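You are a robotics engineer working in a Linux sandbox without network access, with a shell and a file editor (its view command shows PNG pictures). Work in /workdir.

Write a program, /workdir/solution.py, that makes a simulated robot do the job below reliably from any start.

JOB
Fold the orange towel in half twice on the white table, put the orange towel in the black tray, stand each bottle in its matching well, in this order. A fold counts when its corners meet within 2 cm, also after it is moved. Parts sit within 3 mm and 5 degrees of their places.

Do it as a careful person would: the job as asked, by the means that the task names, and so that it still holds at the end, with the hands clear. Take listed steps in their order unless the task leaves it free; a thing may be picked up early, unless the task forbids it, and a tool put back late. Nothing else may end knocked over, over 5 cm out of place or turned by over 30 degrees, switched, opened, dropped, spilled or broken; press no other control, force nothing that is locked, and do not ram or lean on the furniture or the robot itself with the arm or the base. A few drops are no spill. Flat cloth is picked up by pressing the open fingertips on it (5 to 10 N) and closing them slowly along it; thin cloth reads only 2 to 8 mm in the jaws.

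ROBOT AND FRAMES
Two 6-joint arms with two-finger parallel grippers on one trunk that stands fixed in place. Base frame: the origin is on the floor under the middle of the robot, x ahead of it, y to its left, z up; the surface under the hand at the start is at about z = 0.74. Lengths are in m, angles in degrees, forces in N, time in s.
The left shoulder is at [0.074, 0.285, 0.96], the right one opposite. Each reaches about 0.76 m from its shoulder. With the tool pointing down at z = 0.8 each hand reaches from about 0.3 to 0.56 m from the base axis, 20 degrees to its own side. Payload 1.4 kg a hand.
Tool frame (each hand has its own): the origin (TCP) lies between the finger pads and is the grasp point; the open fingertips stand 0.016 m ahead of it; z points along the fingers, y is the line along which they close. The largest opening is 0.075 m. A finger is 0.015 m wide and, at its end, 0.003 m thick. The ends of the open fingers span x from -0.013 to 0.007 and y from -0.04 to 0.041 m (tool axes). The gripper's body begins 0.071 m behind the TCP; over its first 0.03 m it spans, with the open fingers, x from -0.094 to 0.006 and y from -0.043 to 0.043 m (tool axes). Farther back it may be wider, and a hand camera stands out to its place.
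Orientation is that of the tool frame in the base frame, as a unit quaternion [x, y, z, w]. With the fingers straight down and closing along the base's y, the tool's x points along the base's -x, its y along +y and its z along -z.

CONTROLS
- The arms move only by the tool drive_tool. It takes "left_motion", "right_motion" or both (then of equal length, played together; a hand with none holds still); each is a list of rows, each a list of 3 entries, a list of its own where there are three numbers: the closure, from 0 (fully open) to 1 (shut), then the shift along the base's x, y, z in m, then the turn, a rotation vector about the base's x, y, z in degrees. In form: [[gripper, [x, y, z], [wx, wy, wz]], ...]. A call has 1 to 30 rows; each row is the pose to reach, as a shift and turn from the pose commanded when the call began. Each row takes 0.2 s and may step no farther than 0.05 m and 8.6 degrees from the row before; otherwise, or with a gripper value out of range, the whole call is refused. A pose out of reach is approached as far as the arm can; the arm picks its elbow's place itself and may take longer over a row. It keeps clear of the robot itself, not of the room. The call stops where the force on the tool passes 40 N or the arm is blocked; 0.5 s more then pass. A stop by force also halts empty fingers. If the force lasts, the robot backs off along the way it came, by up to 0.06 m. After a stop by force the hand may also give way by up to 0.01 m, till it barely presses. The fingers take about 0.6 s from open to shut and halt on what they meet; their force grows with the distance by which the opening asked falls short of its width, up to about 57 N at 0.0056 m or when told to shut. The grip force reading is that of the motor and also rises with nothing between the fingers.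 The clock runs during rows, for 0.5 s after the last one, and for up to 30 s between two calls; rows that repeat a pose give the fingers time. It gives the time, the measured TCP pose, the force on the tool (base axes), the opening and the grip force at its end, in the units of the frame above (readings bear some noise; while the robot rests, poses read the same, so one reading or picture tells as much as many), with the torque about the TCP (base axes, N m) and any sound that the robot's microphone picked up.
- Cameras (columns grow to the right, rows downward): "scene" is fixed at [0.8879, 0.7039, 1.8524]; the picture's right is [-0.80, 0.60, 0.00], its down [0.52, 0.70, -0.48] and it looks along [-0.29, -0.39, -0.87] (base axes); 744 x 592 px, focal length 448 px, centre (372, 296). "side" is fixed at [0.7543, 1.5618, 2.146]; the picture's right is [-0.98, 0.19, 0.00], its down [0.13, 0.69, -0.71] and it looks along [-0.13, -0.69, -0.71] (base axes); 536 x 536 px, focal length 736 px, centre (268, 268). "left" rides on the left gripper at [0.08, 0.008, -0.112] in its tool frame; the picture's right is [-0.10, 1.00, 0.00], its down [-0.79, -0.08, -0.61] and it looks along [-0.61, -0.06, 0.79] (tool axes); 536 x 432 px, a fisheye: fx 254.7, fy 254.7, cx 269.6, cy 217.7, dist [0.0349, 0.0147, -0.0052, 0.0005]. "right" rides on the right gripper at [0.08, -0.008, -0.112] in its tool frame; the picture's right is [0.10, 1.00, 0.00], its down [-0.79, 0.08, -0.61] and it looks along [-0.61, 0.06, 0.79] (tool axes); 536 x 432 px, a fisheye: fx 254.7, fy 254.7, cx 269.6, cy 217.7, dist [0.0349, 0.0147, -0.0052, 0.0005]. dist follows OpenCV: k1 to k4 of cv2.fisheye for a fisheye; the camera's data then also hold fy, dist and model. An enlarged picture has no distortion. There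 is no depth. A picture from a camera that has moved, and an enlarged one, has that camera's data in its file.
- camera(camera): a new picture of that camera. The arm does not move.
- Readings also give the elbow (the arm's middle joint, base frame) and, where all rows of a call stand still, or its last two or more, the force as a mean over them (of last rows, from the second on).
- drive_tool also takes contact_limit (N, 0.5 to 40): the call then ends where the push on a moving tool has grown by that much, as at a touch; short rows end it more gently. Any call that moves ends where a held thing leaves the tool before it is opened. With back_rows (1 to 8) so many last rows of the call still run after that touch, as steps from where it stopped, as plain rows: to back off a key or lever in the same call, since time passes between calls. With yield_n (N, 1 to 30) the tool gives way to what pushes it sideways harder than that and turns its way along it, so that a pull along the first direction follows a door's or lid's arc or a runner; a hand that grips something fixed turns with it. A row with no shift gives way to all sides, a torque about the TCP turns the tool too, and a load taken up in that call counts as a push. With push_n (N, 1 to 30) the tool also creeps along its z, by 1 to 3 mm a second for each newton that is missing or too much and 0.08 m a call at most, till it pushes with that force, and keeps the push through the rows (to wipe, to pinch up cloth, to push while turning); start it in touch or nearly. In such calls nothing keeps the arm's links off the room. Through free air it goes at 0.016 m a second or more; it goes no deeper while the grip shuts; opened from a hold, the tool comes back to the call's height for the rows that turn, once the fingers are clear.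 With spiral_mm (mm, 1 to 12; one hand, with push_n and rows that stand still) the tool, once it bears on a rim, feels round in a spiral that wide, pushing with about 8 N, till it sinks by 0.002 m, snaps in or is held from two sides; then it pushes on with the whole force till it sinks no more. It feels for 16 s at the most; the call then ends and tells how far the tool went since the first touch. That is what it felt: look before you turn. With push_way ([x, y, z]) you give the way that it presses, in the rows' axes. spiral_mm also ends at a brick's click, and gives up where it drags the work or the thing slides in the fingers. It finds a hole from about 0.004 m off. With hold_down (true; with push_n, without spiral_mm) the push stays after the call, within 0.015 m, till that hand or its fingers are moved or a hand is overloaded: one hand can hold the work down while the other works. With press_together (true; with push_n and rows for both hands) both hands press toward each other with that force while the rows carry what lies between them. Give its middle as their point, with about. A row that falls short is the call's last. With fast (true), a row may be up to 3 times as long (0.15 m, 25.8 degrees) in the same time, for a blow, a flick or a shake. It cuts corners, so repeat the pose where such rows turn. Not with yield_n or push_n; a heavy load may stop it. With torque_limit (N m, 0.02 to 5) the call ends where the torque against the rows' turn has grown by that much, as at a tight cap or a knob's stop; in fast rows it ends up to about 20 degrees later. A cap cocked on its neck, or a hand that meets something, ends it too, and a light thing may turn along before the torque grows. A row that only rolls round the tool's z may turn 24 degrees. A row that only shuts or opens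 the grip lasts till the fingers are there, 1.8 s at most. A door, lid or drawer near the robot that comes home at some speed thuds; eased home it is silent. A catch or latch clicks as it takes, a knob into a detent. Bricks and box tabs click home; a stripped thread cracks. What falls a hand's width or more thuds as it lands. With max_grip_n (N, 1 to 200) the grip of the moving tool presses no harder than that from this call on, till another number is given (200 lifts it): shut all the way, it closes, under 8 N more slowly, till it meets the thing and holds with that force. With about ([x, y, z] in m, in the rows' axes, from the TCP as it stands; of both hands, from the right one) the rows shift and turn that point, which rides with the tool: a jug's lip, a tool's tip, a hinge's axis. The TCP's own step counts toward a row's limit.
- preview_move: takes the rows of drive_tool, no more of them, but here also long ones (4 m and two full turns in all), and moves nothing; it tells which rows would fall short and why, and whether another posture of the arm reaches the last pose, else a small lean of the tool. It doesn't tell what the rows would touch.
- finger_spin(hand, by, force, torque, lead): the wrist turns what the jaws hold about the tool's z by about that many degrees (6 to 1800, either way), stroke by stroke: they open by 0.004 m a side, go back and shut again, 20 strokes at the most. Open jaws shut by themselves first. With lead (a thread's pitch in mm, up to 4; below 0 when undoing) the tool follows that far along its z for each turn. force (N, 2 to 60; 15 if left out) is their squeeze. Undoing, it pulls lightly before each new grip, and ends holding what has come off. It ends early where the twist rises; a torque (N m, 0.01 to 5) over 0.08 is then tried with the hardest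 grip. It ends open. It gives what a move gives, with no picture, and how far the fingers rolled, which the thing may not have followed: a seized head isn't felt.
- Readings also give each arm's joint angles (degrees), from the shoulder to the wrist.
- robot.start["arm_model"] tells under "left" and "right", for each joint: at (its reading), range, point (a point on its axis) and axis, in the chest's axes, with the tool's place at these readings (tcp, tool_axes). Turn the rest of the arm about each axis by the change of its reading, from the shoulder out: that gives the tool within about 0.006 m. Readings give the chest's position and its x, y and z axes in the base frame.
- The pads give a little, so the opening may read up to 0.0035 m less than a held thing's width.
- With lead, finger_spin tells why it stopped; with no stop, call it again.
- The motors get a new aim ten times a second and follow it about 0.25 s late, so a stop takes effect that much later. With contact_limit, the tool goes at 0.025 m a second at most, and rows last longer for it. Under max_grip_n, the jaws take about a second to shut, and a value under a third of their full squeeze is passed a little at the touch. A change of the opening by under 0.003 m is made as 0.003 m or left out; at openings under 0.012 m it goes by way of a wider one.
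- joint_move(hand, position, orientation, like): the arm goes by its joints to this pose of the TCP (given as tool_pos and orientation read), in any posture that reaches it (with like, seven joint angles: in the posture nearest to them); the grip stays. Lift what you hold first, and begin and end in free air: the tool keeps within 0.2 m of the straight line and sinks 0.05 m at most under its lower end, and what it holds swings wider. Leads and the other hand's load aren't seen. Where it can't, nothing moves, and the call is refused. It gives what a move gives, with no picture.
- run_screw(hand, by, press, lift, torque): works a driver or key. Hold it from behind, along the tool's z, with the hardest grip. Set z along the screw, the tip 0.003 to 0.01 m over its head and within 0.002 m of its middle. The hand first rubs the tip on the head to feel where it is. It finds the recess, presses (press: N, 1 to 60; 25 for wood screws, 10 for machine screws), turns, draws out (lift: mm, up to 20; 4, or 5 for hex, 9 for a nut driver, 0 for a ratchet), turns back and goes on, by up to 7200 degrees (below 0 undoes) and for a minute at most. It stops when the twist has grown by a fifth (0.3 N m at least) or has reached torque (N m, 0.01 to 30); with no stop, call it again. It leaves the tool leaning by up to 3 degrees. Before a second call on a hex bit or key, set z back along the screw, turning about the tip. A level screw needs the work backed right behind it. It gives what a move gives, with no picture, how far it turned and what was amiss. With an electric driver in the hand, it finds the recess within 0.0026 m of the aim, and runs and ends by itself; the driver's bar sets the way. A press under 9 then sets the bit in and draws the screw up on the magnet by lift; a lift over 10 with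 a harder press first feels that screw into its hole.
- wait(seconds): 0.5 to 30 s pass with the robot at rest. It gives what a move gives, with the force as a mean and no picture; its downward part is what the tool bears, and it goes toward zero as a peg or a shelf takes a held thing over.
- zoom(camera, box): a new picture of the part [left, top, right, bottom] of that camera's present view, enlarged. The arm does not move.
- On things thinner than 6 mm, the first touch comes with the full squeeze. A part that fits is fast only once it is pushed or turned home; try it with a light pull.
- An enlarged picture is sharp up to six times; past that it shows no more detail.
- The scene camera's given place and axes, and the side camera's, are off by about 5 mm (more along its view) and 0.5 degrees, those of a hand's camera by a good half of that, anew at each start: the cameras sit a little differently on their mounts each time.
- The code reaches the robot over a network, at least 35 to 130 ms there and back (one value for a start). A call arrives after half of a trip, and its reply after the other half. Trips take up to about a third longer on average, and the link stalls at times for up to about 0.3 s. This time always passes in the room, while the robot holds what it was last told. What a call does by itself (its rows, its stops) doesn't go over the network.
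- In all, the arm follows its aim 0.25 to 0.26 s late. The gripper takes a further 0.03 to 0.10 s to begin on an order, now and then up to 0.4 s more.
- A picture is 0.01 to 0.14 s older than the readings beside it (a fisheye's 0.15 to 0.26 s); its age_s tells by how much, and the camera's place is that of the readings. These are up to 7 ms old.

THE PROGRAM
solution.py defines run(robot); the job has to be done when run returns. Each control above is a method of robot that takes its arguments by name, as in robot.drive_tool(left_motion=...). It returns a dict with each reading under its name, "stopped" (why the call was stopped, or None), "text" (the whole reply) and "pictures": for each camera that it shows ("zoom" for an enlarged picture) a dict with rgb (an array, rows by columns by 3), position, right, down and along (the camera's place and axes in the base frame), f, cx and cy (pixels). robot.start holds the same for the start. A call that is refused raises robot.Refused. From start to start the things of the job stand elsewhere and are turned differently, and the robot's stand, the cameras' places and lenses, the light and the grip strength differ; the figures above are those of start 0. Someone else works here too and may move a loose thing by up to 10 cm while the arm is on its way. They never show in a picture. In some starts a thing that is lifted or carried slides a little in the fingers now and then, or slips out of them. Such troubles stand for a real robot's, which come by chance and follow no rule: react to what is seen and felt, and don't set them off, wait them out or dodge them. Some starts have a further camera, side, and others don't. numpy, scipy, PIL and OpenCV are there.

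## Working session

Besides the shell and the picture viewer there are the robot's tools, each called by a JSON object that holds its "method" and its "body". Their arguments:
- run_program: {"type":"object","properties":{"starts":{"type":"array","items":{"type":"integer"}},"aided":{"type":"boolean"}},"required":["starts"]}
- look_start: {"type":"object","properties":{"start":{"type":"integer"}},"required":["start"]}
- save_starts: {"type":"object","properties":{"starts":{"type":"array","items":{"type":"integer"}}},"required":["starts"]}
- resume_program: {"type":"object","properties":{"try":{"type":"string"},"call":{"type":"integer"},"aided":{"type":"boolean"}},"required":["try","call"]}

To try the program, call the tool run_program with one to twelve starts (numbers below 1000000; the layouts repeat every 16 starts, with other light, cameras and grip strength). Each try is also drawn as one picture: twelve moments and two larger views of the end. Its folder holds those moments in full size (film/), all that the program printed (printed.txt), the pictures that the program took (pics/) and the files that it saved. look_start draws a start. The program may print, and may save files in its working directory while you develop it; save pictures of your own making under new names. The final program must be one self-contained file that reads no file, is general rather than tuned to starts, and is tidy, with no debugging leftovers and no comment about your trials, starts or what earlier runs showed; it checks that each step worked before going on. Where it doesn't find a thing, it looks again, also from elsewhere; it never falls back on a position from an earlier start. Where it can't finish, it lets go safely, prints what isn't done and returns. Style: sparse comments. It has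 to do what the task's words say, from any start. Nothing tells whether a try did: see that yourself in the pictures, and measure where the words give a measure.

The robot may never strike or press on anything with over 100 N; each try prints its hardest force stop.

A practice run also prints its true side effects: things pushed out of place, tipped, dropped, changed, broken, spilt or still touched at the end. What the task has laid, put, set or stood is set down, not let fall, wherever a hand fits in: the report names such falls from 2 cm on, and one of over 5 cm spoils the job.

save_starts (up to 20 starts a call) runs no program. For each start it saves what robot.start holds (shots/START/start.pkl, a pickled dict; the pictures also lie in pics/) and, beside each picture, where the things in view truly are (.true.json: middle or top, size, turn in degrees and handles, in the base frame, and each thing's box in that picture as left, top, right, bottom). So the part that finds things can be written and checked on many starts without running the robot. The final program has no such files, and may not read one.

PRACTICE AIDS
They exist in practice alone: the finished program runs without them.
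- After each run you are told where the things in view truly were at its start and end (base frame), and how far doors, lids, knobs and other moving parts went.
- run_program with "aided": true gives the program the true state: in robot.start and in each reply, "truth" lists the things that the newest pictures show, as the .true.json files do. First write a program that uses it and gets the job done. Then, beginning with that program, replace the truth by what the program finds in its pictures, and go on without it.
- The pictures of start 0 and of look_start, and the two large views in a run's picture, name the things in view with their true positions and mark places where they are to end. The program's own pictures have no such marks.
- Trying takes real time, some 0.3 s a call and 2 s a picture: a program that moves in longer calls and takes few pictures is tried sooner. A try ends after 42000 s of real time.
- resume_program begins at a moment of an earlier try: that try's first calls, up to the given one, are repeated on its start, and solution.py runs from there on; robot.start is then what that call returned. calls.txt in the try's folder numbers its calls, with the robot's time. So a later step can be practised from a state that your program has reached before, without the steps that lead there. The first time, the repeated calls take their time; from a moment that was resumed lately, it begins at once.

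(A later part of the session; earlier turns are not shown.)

View /tmp/m.png

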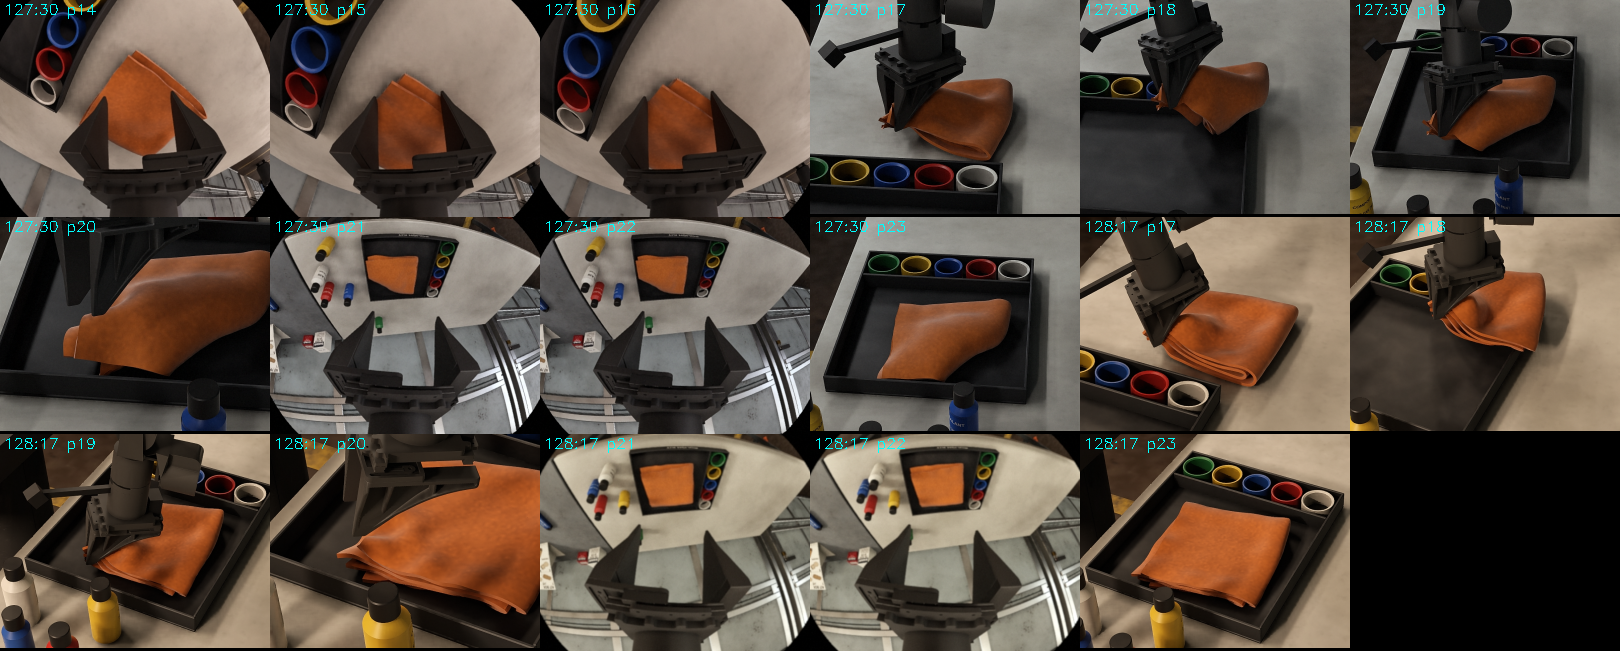

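```bash
cd /workdir && wc -l src/*.py && cat src/f_*.py
```

```text
    95 src/a_geometry.py
   133 src/b_view.py
   237 src/c_things.py
   294 src/d_arm.py
   221 src/e_cloth.py
   493 src/f_towel.py
   406 src/g_bottles.py
    56 src/h_run.py
  1935 total
SLACK = [a + b for a in (0, 180) for b in range(-45, 46, 15)]
Hold = namedtuple('Hold', 'inset bite bank opening yaw tilt faces hem beyond')
HOLDS_BY_LAYERS = {1: (Hold(0.024, 0.022, 4, 0.068, 0, -20, ONE_LAYER, 0.039, (-0.002, -0.011)),
                       Hold(0.024, 0.022, 4, 0.068, 0, -20, ONE_LAYER, 0.039, (-0.004, -0.009))),
                   2: (Hold(0.02, 0.018, 22, 0.075, 0, 28, ROLLED, 0.0, (0.007, 0.0)),
                       Hold(0.03, 0.027, 12, 0.072, -180, 28, TWO_LAYERS, 0.05, (0.019, 0.004)))}


def carry(rig, paths, step):
    arrived = rig.together(paths, step)
    if any(arm.width < 0.001 for arm in paths):
        raise Setback('the towel left the fingers')
    if not arrived:
        raise Setback('the arms were held up')


class HeldEdge:
    """The near edge of the towel, held by its two corners and folded away from the robot.

    A loose corner is pinched up into a hem, which uses up some of its length and springs open when it is let go.
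    The first fold is laid a little to one side, as its outer layer loses length in the second.
    """

    def __init__(self, rig, tray, right, left, layers):
        self.rig, self.tray, self.layers, self.corners = rig, tray, layers, {rig.right: right, rig.left: left}
        self.sign, self.holds = {rig.right: 1, rig.left: -1}, dict(zip(self.corners, HOLDS_BY_LAYERS[layers]))
        self.across, self.thick = heading(left.tip - right.tip), 0.005 * layers - 0.001
        self.span, self.slack, self.inset, self.tilt, self.grips = SIDE / layers, 0.006, {}, {}, {}
        for arm, hold in self.holds.items():
            offset = hold.bite * way(self.across - 90) + self.sign[arm] * hold.inset * way(self.across)
            self.grips[arm] = offset, grip_rot(arm, self.corners[arm].tip + offset, self.across + hold.yaw, (0, -10, 10),
                                               leaning(self.across - 90, hold.bank), hold.tilt)
        self.reachable = all(rot is not None for _, rot in self.grips.values())

    def take(self):
        """Grips both corners, notes how far in from the sides the fingers have shut, and gives the edge's middle."""
        left, tips = self.rig.left, []
        left.travel(*left.eased(at(self.corners[left].tip + [0.02, 0.02], TABLE + 0.15), self.grips[left][1]))
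        for arm, corner in self.corners.items():
            tip, grip = scoop(arm, corner, *self.grips[arm], self.holds[arm].opening, corner_near, self.holds[arm].faces)
            self.tilt[arm] = math.degrees(math.asin(arm.rot[:2, 2] @ way(self.across + self.holds[arm].yaw)))
            self.inset[arm] = (grip - tip + self.grips[arm][0]) / 2 @ way(self.across) * self.sign[arm] - 0.002
            tips.append(tip)
        if self.layers == 2:
            self.span = (tips[1] - tips[0]) @ way(self.across)
        LOG('insets', list(self.inset.values()), dist(*tips), self.across, list(self.tilt.values()))
        LOG('snap', self.rig, at(sum(tips) / 2, 0.77), 0.04 + self.span / 2)
        return sum(tips) / 2

    def pose(self, arm, lower, short, height, bank, across):
        """The pose that holds a corner so far short of its lower one, and so high."""
        hold, ahead = self.holds[arm], way(across - 90)
        flap = at((SIDE / 2 - short) * ahead, height)
        point = at(lower - SIDE / 2 * ahead + self.sign[arm] * self.inset[arm] * way(across), arm.floor) + flap - hold.hem * unit(flap)
        return arm.eased(point, leaning(across - 90, bank) @ tool_rot(across + hold.yaw, self.tilt[arm]))

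    def move(self, legs, step=0.03):
        carry(self.rig, {arm: [leg[arm] for leg in legs] for arm in self.sign}, step)

    def sweep(self, middle, *legs, across=90):
        """Moves the edge through legs of (short, height, bank), as measured from the middle of the far edge."""
        self.move([{arm: self.pose(arm, middle - sign * (self.span - self.slack) / 2 * way(across), *leg, across)
                    for arm, sign in self.sign.items()} for leg in legs])

    def lower_corners(self, middle):
        """The free corners as each hand sees its own, and the heading of their edge; None if they lie badly."""
        lower = {}
        for arm, sign in self.sign.items():
            guess, out = middle - [0, sign * self.span / 2], way(-45 * sign)
            shape = Shape.find(arm.look(), guess, 0.15, arm.floor + self.thick)
            good = [c.tip for c in (shape.corners + [shape.extreme(out)] if shape else [])
                    if (c.clean > 0.4 or self.layers > 1) and c.out @ out > 0.85 and dist(c.tip, guess) < 0.08]
            LOG('lower', arm.hand, guess, shape and [(c.tip, c.clean) for c in shape.corners if dist(c.tip, guess) < 0.09])
            if not good:
                return None
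            lower[arm] = max(good, key=lambda tip: tip @ out)
        edge = lower[self.rig.left] - lower[self.rig.right]
        LOG('edge', np.linalg.norm(edge), heading(edge))
        return (lower, heading(edge)) if abs(np.linalg.norm(edge) - self.span) < 0.02 * self.layers and abs(heading(edge) - 90) < 10 * self.layers else None

    def land(self, lower, across):
        """Sets the held corners down on the free ones, along a path that brings the fold no farther than its place."""
        sag, ahead = {arm: np.zeros(3) for arm in lower}, way(across - 90)

        def over(short, height):
            slack = np.array([0, max(0, self.span - dist(*lower.values()))]) / 2
            return {arm: self.pose(arm, tip + (self.holds[arm].beyond - self.sign[arm] * slack) @ way([across - 90, across]) + sag[arm][:2],
                                   short, height + 1.5 * self.thick + sag[arm][2], -30, across) for arm, tip in lower.items()}

        for legs in ([(0.085, 0.104)], [(0.064, 0.099), (0.043, 0.069), (0.03, 0.044)]):
            self.move([over(*leg) for leg in legs], 0.015)
            sag = {arm: arm.aim - arm.pos for arm in lower}
        for arm, sign in self.sign.items():
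            view = self.tray.hide_wells(arm.look()) if arm is self.rig.right else arm.look()
            seen = corner_near(view, lower[arm], way(across - 90 - 45 * sign), arm.floor + self.holds[arm].faces, 0.025)
            LOG('lower', arm.hand, None if seen is None else 1000 * (seen - lower[arm]), 1000 * (arm.aim - arm.pos))
            lower[arm] = lower[arm] if seen is None else seen
        self.move([over(0.019, 0.024), over(0.011, 0.012)], 0.01)
        LOG('tips', [(1000 * (arm.tips - at(tip, arm.floor)), round(arm.width, 4), round(math.degrees(math.asin(arm.rot[:2, 2] @ ahead))), round(self.tilt[arm])) for arm, tip in lower.items()])
        LOG('snap', self.rig, at(sum(lower.values()) / 2 - 0.08 * ahead, 0.77), 0.05 + self.span / 2)
        self.unroll({arm: tip + sag[arm][:2] for arm, tip in lower.items() if self.holds[arm].hem}, across, sag)
        for arm in lower:
            if not self.holds[arm].hem:
                arm.open(0.018 + self.thick, 4)
                arm.follow([arm.eased(arm.aim + at(out * ahead, rise), arm.aim_rot, about=np.zeros(3))
                            for out, rise in ((0.019, 0.012), (0.026, 0.06))], 0.02)
        LOG('snap', self.rig, at(sum(lower.values()) / 2 - 0.08 * ahead, 0.77), 0.05 + self.span / 2)

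    def unroll(self, lower, across, sag):
        """Lets go so that the nearer finger flips the hem open."""
        ahead, width = way(across - 90), 0.04

        def pose(arm, short, height):
            hold = self.holds[arm]
            rot, inward = tool_rot(across + hold.yaw, self.tilt[arm]), hold.beyond[1] + self.sign[arm] * self.inset[arm]
            point = at(lower[arm] - short * ahead + inward * way(across), arm.floor + 0.01 * (self.layers - 1) + height + sag[arm][2])
            return arm.eased(point, rot, about=TIPS - np.sign(rot[:2, 1] @ ahead) * np.array([0, width / 2, 0]))

        LOG('side', self.rig)
        for arm in lower:
            arm.grip = np.linspace(1, closure(width), 6)
        self.rig.play({arm: arm.steps([pose(arm, 0.066, 0.018)], count=4) + [pose(arm, 0.066, 0.018)] * 3 for arm in lower}, max_grip_n=200)
        LOG('side', self.rig)
        legs = (0.058, 0.019), (0.043, 0.026), (0.025, 0.031), (0.005, 0.031), (0.0, 0.06)
        self.rig.together({arm: [pose(arm, *leg) for leg in legs] for arm in lower}, 0.01)
        LOG('side', self.rig)

    def smooth(self, lower, across):
        """Strokes out the kinks that the fingers have left in the corners."""
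        top = 2 * self.thick
        legs = [(0.045, top + 0.06), (0.045, top + 0.01), (0.012, top + 0.005), (0.012, top / 2 - 0.012), (0.012, top / 2 - 0.012), (0.012, top + 0.1)]
        for arm in lower:
            arm.grip = 1.0
        self.rig.together({arm: [arm.eased(at(tip + np.array([-short, 0.02 * self.sign[arm]]) @ way([across - 90, across]), arm.floor + height),
                                           tool_rot(across + self.holds[arm].yaw, self.tilt[arm])) for short, height in legs]
                           for arm, tip in lower.items()}, 0.015)
        for arm in lower:
            arm.grip = 0.0
        LOG('side', self.rig)

    def shake_out(self, end):
        """Hangs the towel up and lays it down again, brushing the table so that the far edge trails."""
        self.sweep(end, (0.05, 0.28, 0), (-0.05, 0.385, 0))
        self.rig.wait()
        LOG('snap', self.rig, at(end, 0.93), 0.28)
        LOG('hands', [1000 * arm.tips for arm in self.sign])
        self.sweep(end, (-0.03, 0.352, 0), (0.06, 0.338, 0), (0.095, 0.3, 0), (0.135, 0.25, 0))

    def fold(self, end):
        """Draws the towel in till the middle of its far edge lies here, and folds the near half onto the far one."""
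        self.sweep(self.take() + SIDE * way(self.across - 90), (SIDE - 0.015, 0.06, 15), across=self.across)
        self.sweep(end, (0.15, 0.16, 12), (0.165, 0.24, 5))
        for attempt in range(3 if self.layers == 1 else 1):
            if attempt:
                self.shake_out(end)
            LOG('snap', self.rig, at(end - [0.08, 0], 0.83), 0.1 + self.span / 2)
            self.sweep(end, (0.175, 0.185, 0), (0.125, 0.128, -15) if self.layers == 1 else (0.112, 0.116, -15))
            lower = self.lower_corners(end)
            if lower:
                self.land(*lower)
                return self.smooth(*lower)
        raise Setback('the towel did not lie down straight')


class TowelJob:
    """Spreads the towel beside the tray, folds it twice and lays it in the tray."""

    def __init__(self, rig, tray):
        self.rig, self.tray, self.table = rig, tray, Table(tray)
        self.brink = self.table.low[0] + 0.025
        self.low = np.array([max(self.brink + 0.04, 0.31), tray.middle[1] + TRAY_HALF[1] + 0.05])
        self.least = np.array([max(self.brink + 0.01, 0.26), self.low[1] - 0.035])
        self.middle, self.folds, self.doubled, self.hoists, self.loose = self.low + SIDE / 2, 0, False, 0, 45

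    def survey(self, half=0.2):
        """Looks at the towel from above; again if it was seen only in part or at a slant, or not at all."""
        shape, points = None, self.middle + box_rim(np.array([half, half]), 3)
        for shift in ([0, 0], [0.15, 0], [0, 0.2], [0, -0.25], [0.2, 0.2]):
            view, first = self.rig.left.overlook(at(points, TABLE)), shape is None
            shape = Shape.find(view, points.mean(0), table=self.table) or shape
            if shape is None:
                points = self.low + SIDE / 2 + shift + box_rim(np.array([0.2, 0.2]), 3)
            elif first and shape.area > 0.75 * SIDE ** 2 and any(c.clean < 0.3 and shape.masked(c.tip) for c in shape.quad.values()):
                points = np.concatenate([tip + box_rim(np.array([0.02, 0.02]), 1) for tip in shape.oblong()[0]])
            elif first and (shape.hidden.mean() > 0.15 or shape.hidden[shape.rim[:, 0] < shape.middle[0]].any()
                            or shape.area < 0.065 and dist(view.pos[:2], shape.middle) > 0.16):
                points = (shape.rim + unit(shape.rim - shape.middle) * (0.06 * shape.hidden[:, None] + 0.01))[::15]
            else:
                break
        if shape is None:
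            raise Setback('the towel is not to be seen')
        self.middle = shape.middle
        LOG('shape', shape)
        return shape

    def ready(self, shape):
        """Whether the towel lies flat with its near corners where the hands can take them."""
        right, left, base = shape.quad['NR'], shape.quad['NL'], self.rig.right.kin.base
        return (shape.flat and abs(heading(left.tip - right.tip) - 90) < 22 and right.tip[1] > self.low[1] - 0.042
                and min(right.tip[0], left.tip[0]) > max(self.brink, 0.275)
                and dist(right.tip, base) < 0.572 and HeldEdge(self.rig, self.tray, right, left, 1).reachable)

    def tip_rot(self, corner):
        """How the left hand takes the towel at a point of its rim; None where it can't, as beside the tray or over the table's edge."""
        if corner.tip[0] > max(self.brink - 0.005, 0.22) and self.tray.gap(corner.tip - 0.02 * corner.out) > 0.03:
            return grip_rot(self.rig.left, corner.tip, heading(corner.out), SLACK)

    def unfurling(self, shape, pulled):
        """Corners worth dragging while the towel is rumpled, each with its goal, the best first."""
        corners = dict(shape.quad, L=shape.extreme(way(90)))
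        goals = {'NR': [0, 0.035], 'NL': [0.02, 0.51], 'FL': [0.36, 0.5], 'FR': [SIDE + 0.03, 0.02], 'L': [0.28, 0.52]}
        if not pulled and shape.area < 0.5 * SIDE ** 2:
            wishes = [('L', 0.1)]
        elif corners['NR'].clean < 0.3:
            wishes = [('FL', 0.09), ('NR', 0.05)]
        elif corners['NL'].clean < 0.3:
            wishes = [('NR', 0.14), ('FR', 0.09), ('NL', 0.06)]
        else:
            wishes = [('NR', 0.06), ('FR', 0.09), ('NL', 0.12)]
        spent = pulled[-2:] if set(pulled[-2:]) in ({'NR', 'FL'}, {'NL', 'FR'}) else pulled[-1:]
        for name, least in wishes + [(name, 0.04) for name in ('FL', 'FR', 'NR', 'NL', 'L')]:
            corner, goal = corners[name], self.low + goals[name]
            if name not in spent and dist(goal, corner.tip) > least and unit(goal - corner.tip) @ corner.out > -0.2:
                yield name, corner, goal

    def tautening(self, shape, pulled, choosy):
        """As unfurling, for a towel that is nearly flat; it is drawn only about along a diagonal, as any other pull pleats it."""
        corners, pulls = shape.quad, []
        across = dict(zip(corners, np.roll([c.tip for c in corners.values()], 2, 0)))
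        lacks = {name: SIDE * 2 ** 0.5 - 0.015 - dist(c.tip, across[name]) for name, c in corners.items()}
        for name, corner in corners.items():
            if corner.clean > 0.25 and not (choosy and (name in pulled[-1:] or not shape.flat and lacks[name] < max(lacks.values()) - 0.008)):
< truncated lines 243-252 >
...al = self.rig.left.kin.base, np.clip(goal, self.least, self.table.high - 0.03)
        return base + unit(goal - base) * min(dist(goal, base), 0.7)

    def next_pull(self, shape, pulled):
        """The corner to drag next and where to; dragging unfurls whatever trails behind."""
        nearly = shape.area > 0.78 * SIDE ** 2 and sum(c.clean > 0.25 for c in shape.quad.values()) > 1
        pulls = self.tautening(shape, pulled, True) + self.tautening(shape, pulled, False) if nearly else []
        for name, corner, goal in itertools.chain(pulls, self.unfurling(shape, pulled)):
            if (goal > self.least).all() and self.tip_rot(corner) is not None:
                LOG('pull', (0.0, name, corner, self.within_reach(goal)))
                return name, corner, self.within_reach(goal)
        return 'C', Corner(shape.middle, way(0), 0.0, 180.0), self.low + SIDE / 2

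    def drag(self, corner, goal, misses):
        arm, rot = self.rig.left, self.tip_rot(corner)
        inset, *how = (0.015, 0.06, tip_near, 0.007) if corner.clean > 0.6 and not misses else (0.03 + 0.01 * min(misses, 3), 0.07, None, 1)
        pinch(arm, corner, -corner.out * inset, rot, *how)
        yaw = heading(-rot[:, 0])
        spin = np.clip(wrap(heading(goal - self.low - SIDE / 2) - heading(corner.out)), -45, 45)
        spin = wrap(np.clip(wrap(yaw + spin - arm.radial(goal)), -90, 90) + arm.radial(goal) - yaw)
        start, end = arm.tips[:2], goal - way(heading(corner.out) + spin) * inset
        path = [arm.eased(at(start + (end - start) * t, arm.floor + 0.03), turn(UP, spin * t) @ rot) for t in (0.25, 0.5, 0.75, 1)]
        arm.follow(path + [arm.eased(at(end, arm.floor + 0.012), path[-1][1])], 0.03)
        let_go(arm)

    def untuck(self, shape, name):
        """Lifts an edge beyond a corner that is turned under, so that this falls out, and sets it down with the corner trailing."""
        arm, opposite, ends = self.rig.left, shape.neighbour(name, 2), [shape.neighbour(name, k) for k in (1, 3)]
        missing = sum(ends) - opposite
        gone = shape.nearest(missing) - missing
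        for end in sorted(ends, key=lambda end: -unit(end - missing) @ gone):
            back = unit(end - missing)
            hang = float(np.clip(2 * gone @ back + 0.025, 0.08, 0.15))
            edge = Corner(shape.nearest(missing + (hang + 0.02) * back), unit(end - opposite), 0.0, 180.0)
            rot = self.tip_rot(edge)
            if rot is not None:
                break
        LOG('pull', (0.0, 'untuck', edge, missing))
        grip = pinch(arm, edge, -0.018 * edge.out, rot, 0.055, None, 1)[1]
        legs = (-0.2, 0.1, 0.5), (-0.5, 0.3, 1.1), (-0.5, 0.3, 1.1), (-0.3, 0.42, 0.8), (0, 0.53, 0.5), (0.22, 0.6, 0.17)
        arm.follow([arm.eased(at(grip + hang * (far * back - inward * edge.out), arm.floor + hang * height), rot) for far, inward, height in legs], 0.02)
        LOG('snap', self.rig, at(grip, 0.78), 0.17)
        let_go(arm)
        corner = self.survey().corner(heading(0.6 * edge.out - back))
        LOG('pull', (0.0, 'freed', corner, missing))
        self.drag(corner._replace(clean=1.0), self.within_reach(missing + 0.03 * unit(missing - opposite)), 0)

    def hoist(self, shape):
        """Hangs the towel from a point of its rim, so that its layers fall apart, and lays it down trailing."""
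        arm = self.rig.left
        corners = [shape.extreme(way(out)) for out in np.roll((225, 135, 315, 45), -self.hoists)]
        corners = [corner for corner in corners if self.tip_rot(corner) is not None]
        corner = (corners or [Corner(shape.middle, way(0), 0.0, 180.0)])[0]
        self.hoists += 1
        LOG('pull', (0.0, 'hoist', corner, self.low))
        pinch(arm, corner, -0.025 * corner.out, self.tip_rot(corner), 0.07, None, 1)
        rot, legs = arm.aim_rot, [(0.12, 0.2, 0.3), (0.25, 0.27, 0.47), (0.25, 0.27, 0.47)]
        carry(self.rig, {arm: [arm.eased(at(self.low + leg[:2], TABLE + leg[2]), rot) for leg in legs]}, 0.035)
        LOG('snap', self.rig, at(self.low + [0.25, 0.27], 0.98), 0.3)
        legs = [(0.23, 0.26, 0.39), (0.16, 0.2, 0.27), (0.08, 0.12, 0.13), (0.03, 0.06, 0.035), (0.02, 0.05, 0.015)]
        arm.follow([arm.eased(at(self.low + leg[:2], arm.floor + leg[2]), rot) for leg in legs], 0.03)
        let_go(arm)
        self.middle = self.low + 0.18

    @staticmethod
    def tucked(streak):
        """The corner that has stayed short of its place through these pulls and shapes, though drawn taut twice, or None."""
        short = {name: min((sum(max(shape.lack(name, k), 0) for k in (1, 2, 3)) for _, shape in streak), default=0) for name in DIAGONALS}
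        name = max(short, key=short.get)
        taut = sum(wrap(DIAGONALS.get(pull, 0) - DIAGONALS[name], 180) == 0 for pull, _ in streak)
        return name if short[name] > 0.055 and taut > 1 else None

    def spread(self):
        pulled, streak, misses, rumpled = [], [], 0, 0
        for _ in range(50):
            shape = self.survey(0.21 if pulled or self.hoists else 0.15)
            if self.ready(shape):
                return shape.quad['NR'], shape.quad['NL']
            if not misses:
                streak = streak + [(pulled and pulled[-1] or 'C', shape)] if shape.area > 0.75 * SIDE ** 2 and not shape.flat else []
            rumpled = (rumpled + 1) * (shape.area < 0.72 * SIDE ** 2)
            name, corner, goal = self.next_pull(shape, pulled)
            tucked = self.tucked(streak)
            try:
                if self.doubled or rumpled > 9:
                    self.hoist(shape)
                    self.doubled, pulled, rumpled = False, [], 0
                elif tucked:
                    pulled, streak = pulled + ['C'], []
                    self.untuck(shape, tucked)
                else:
                    self.drag(corner, goal, misses)
                    pulled.append(name)
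                misses = 0
            except Setback as setback:
                LOG('setback', setback)
                let_go(self.rig.left)
                pulled, misses = pulled + [name] * (misses > 0), misses + 1
        raise Setback('the towel would not lie flat')

    def fold_across(self):
        right, left = self.spread()
        LOG('stage', 'fold1')
        self.fold(HeldEdge(self.rig, self.tray, right, left, 1), max(self.brink + 0.17, 0.42))

    def fold(self, edge, far):
        end = np.array([far, self.low[1] + edge.span / 2])
        edge.fold(end)
        self.rig.right.park()
        self.middle = end - [SIDE / 4, 0]

    def measure(self):
        """The outline and its rectangle, if the towel lies as it should after the folds so far."""
        shape = self.survey(SIDE / self.folds / 3 + 0.05)
        box, full = shape.oblong()
        size = sorted([dist(box[0], box[1]), dist(box[0], box[3])])
        self.along = wrap(heading(max(box[1] - box[0], box[3] - box[0], key=np.linalg.norm)) + 45, 180) - 45
        LOG('oblong', size, full, heading(box[1] - box[0]))
        LOG('snap', self.rig, at(shape.middle, 0.75), SIDE / self.folds * 0.65)
        whole = [full > 0.8 and abs(size[0] - SIDE / 2) < 0.035 and abs(size[1] - long) < 0.04 for long in (SIDE, SIDE / 2)]
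        if not whole[self.folds - 1]:
            self.folds, self.doubled = whole[0] + 2 * whole[1], not any(whole) and shape.area < 0.65 * SIDE ** 2
            raise Setback('the fold came out crooked')
        return shape, box

    def slide(self, arm, start, goal, spin, yaws=range(-120, 121, 10)):
        """Presses the open fingers on the middle of the folded towel and moves it along, turning it by spin."""
        yaw = min(yaws, key=lambda a: max(abs(a - arm.radial(start)), abs(a + spin - arm.radial(goal(1)))))
        pose = lambda xy, z, share: arm.eased(at(xy, z), tool_rot(yaw + spin * share), 22)
        arm.travel(*pose(start, TABLE + 0.06, 0), MAX_OPEN)
        sag = (arm.aim - arm.pos)[:2]
        arm.follow([pose(start + sag, z, 0) for z in (TABLE + 0.035, TABLE - 0.006)], 0.008)
        LOG('press', 1000 * (arm.tips - at(start, TABLE)), rig_force(arm))
        shares = np.linspace(0, 1, 5 + int(abs(spin) / 6))[1:]
        arm.follow([pose(start + (goal(t) - start) * min(1, 2 * t) + sag, TABLE - 0.006, t) for t in shares], 0.015)
        arm.shift(UP * 0.06)
        self.middle = goal(1)

    def swivel(self, box):
        """Turns the strip till it points away from the robot."""
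        along = self.along
        goal = lambda t: np.array([0.355 + SIDE / 2, self.low[1] + np.abs(way(along * (1 - t))) @ [SIDE / 4, SIDE / 2 + 0.02]])
        self.slide(self.rig.left, box.mean(0), goal, -along - np.clip(along / 4, -9, 9), along + np.array([-270, -90, 90, 270]))

    def fold_along(self):
        for _ in range(4):
            shape, box = self.measure()
            across = heading(box[1] - box[0])
            if dist(box[0], box[1]) < dist(box[0], box[3]) and abs(across - 90) < 15 and box[:2, 0].min() > 0.32:
                edge = HeldEdge(self.rig, self.tray, shape.extreme(way(across + 135)), shape.extreme(way(across + 45)), 2)
                if edge.reachable:
                    LOG('stage', 'take2')
                    return self.fold(edge, max(self.brink + 0.15, 0.41))
            self.swivel(box)
        raise Setback('the strip could not be turned')

    def line_up(self, place):
        """Brings the folded towel to a place with its loose corners pointing into the tray, and gives these.

        It is turned close by, where the hand stands upright and both fingers bear on it.
        """
        wanted, pivot = heading(self.tray.rot[:, 0]) + 222, np.array([max(self.brink + 0.14, 0.37), self.low[1] + 0.115])
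        for left in range(6, -1, -1):
            shape, box = self.measure()
            middle = box.mean(0)
            self.loose = heading(max(box - middle, key=lambda v: v @ way(self.loose)))
            spin = wrap(wanted - self.loose + 120) - 120
            LOG('loose', self.loose, spin)
            if abs(spin) < 8 and dist(middle, place) < 0.02 or not left:
                return shape.extreme(way(self.loose))
            goal = pivot if abs(spin) > 25 else place + 0.006 * unit(place - middle)
            step = spin / math.ceil(abs(spin) / 100 + 1e-6)
            self.slide(self.rig.left, middle, lambda t: goal, step + np.clip(step / 4, -9, 9))
            self.loose += 0.9 * step

    def stow(self):
        """Pinches the four loose corners together, so that they cannot part, and draws the towel over the wells into the tray."""
        arm, reach = (self.rig.left, 0.45) if self.tray.middle[1] > -0.1 else (self.rig.right, 0.55)
        side = TRAY_HALF[1] + 0.05
        x = min(np.arange(0.06, 0.145, 0.01), key=lambda x: abs(dist(self.tray.place(x - 0.07, side)[:2], arm.kin.base) - reach))
        corner = self.line_up(self.tray.place(x, side + SIDE / 4)[:2])
        if arm is self.rig.right:
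            self.rig.left.park()
        self.tray = find_tray(arm, self.tray)
        yaw, offset = self.loose - 180, -0.025 * corner.out
        start = scoop(arm, corner, offset, grip_rot(arm, corner.tip + offset, yaw, least=0), MAX_OPEN, tip_near, ROLLED + 0.003)[1]
        pose = lambda x, y, z, tilt=-13: arm.eased(at(self.tray.place(x, y), arm.floor + z), tool_rot(yaw, tilt))
        x, y = (at(start, 0) - self.tray.middle) @ self.tray.rot[:, :2]
        LOG('snap', self.rig, at(start + 0.05, 0.77), 0.15)
        carry(self.rig, {arm: [pose(x, y, 0.05, 0), pose(0.06, 0.13, 0.08, 0), pose(0.05, 0.07, 0.08, 0), pose(0.03, 0, 0.075, 0)]}, 0.02)
        LOG('snap', self.rig, at(arm.tips[:2] + 0.05, 0.78), 0.16)
        self.middle = self.tray.middle[:2]
        carry(self.rig, {arm: [pose(0, -0.06, 0.065, -6), pose(-0.04, -0.1, 0.045), pose(-0.058, -0.118, 0.016)]}, 0.02)
        LOG('snap', self.rig, at(arm.tips[:2] + 0.05, 0.78), 0.16)
        arm.open(0.045, 4, max_grip_n=200)
        arm.follow([pose(-0.058, -0.118, 0.075)], 0.02)
        LOG('snap', self.rig, self.tray.place(-0.03, -0.09), 0.1)
        arm.grip = 1.0
        arm.follow([pose(-0.035, -0.095, z) for z in (0.075, 0.035)] + [pose(-0.06, -0.12, z) for z in (0.024, 0.003, 0.003, 0.12)], 0.012)
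        self.rig.left.park()

    def settle(self):
        """Checks that the towel lies within the tray's walls, and slides it there if it does not."""
        arm = self.rig.right
        for left in (2, 1, 0):
            self.tray = find_tray(arm, self.tray)
            shape, bay = Shape.find(arm.look(), self.tray.middle, 0.35, TABLE + RIM, self.table), self.tray.place(0, BAY)[:2]
            LOG('snap', self.rig, self.tray.place(0, BAY), 0.16)
            if shape is None or self.tray.gap(shape.middle) > 0.03:
                self.folds, self.middle = 2, self.low + SIDE / 2 if shape is None else shape.middle
                raise Setback('the towel is not in the tray')
            local = (shape.rim - bay) @ self.tray.rot[:2, :2]
            LOG('stowed', 1000 * local.min(0), 1000 * local.max(0), shape.area / SIDE ** 2, shape.oblong()[1])
            if (np.abs(local) < BAY_HALF + 0.008).all():
                return
            start = bay + np.clip(shape.middle - bay, -0.06, 0.06)
            if left:
                self.slide(arm, start, lambda t: start + bay - shape.middle, 0)
        raise Setback('the towel hangs out of the tray')

    def lay_off(self):
        """Frees both hands after a setback; what they still hold is drawn out along the table, not dropped."""
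        rig = self.rig
        for arm in (rig.right, rig.left):
            if arm.grip < 0.9 or arm.width < 0.001:
                let_go(arm)
                arm.park()
        homes = {rig.right: self.low, rig.left: self.low + [0, SIDE / (1 + self.folds)]}
        holding = [arm for arm in homes if arm.grip > 0.9]
        if holding and self.folds < 2:
            legs = [(0.2, 0.3), (0.17, 0.17), (0, 0.06), (0, 0.015)] if max(arm.pos[2] for arm in holding) > TABLE + 0.1 else [(0, 0.015)]
            rig.together({arm: [arm.eased(at(homes[arm] + [x, 0], arm.floor + z), arm.aim_rot) for x, z in legs] for arm in holding})
        for arm in holding:
            arm.follow([(arm.aim + UP * (arm.floor + 0.02 + RIM * (self.tray.gap(arm.tips) < 0.02) - arm.tips[2]), arm.aim_rot)], 0.02)
            let_go(arm)
            arm.park()

    def work(self):
        """Folds and stows the towel, going back a step where one has failed; tells whether it lies in the tray."""
        for _ in range(6):
            try:
                for self.folds, step in list(enumerate((self.fold_across, self.fold_along, self.stow, self.settle)))[self.folds:]:
                    LOG('stage', step.__name__)
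                    step()
                return True
            except Setback as setback:
                LOG('setback', setback)
                self.lay_off()
                if self.folds == 2 and self.tray.gap(self.middle) < 0.03:
                    self.folds = 3
        return False
```

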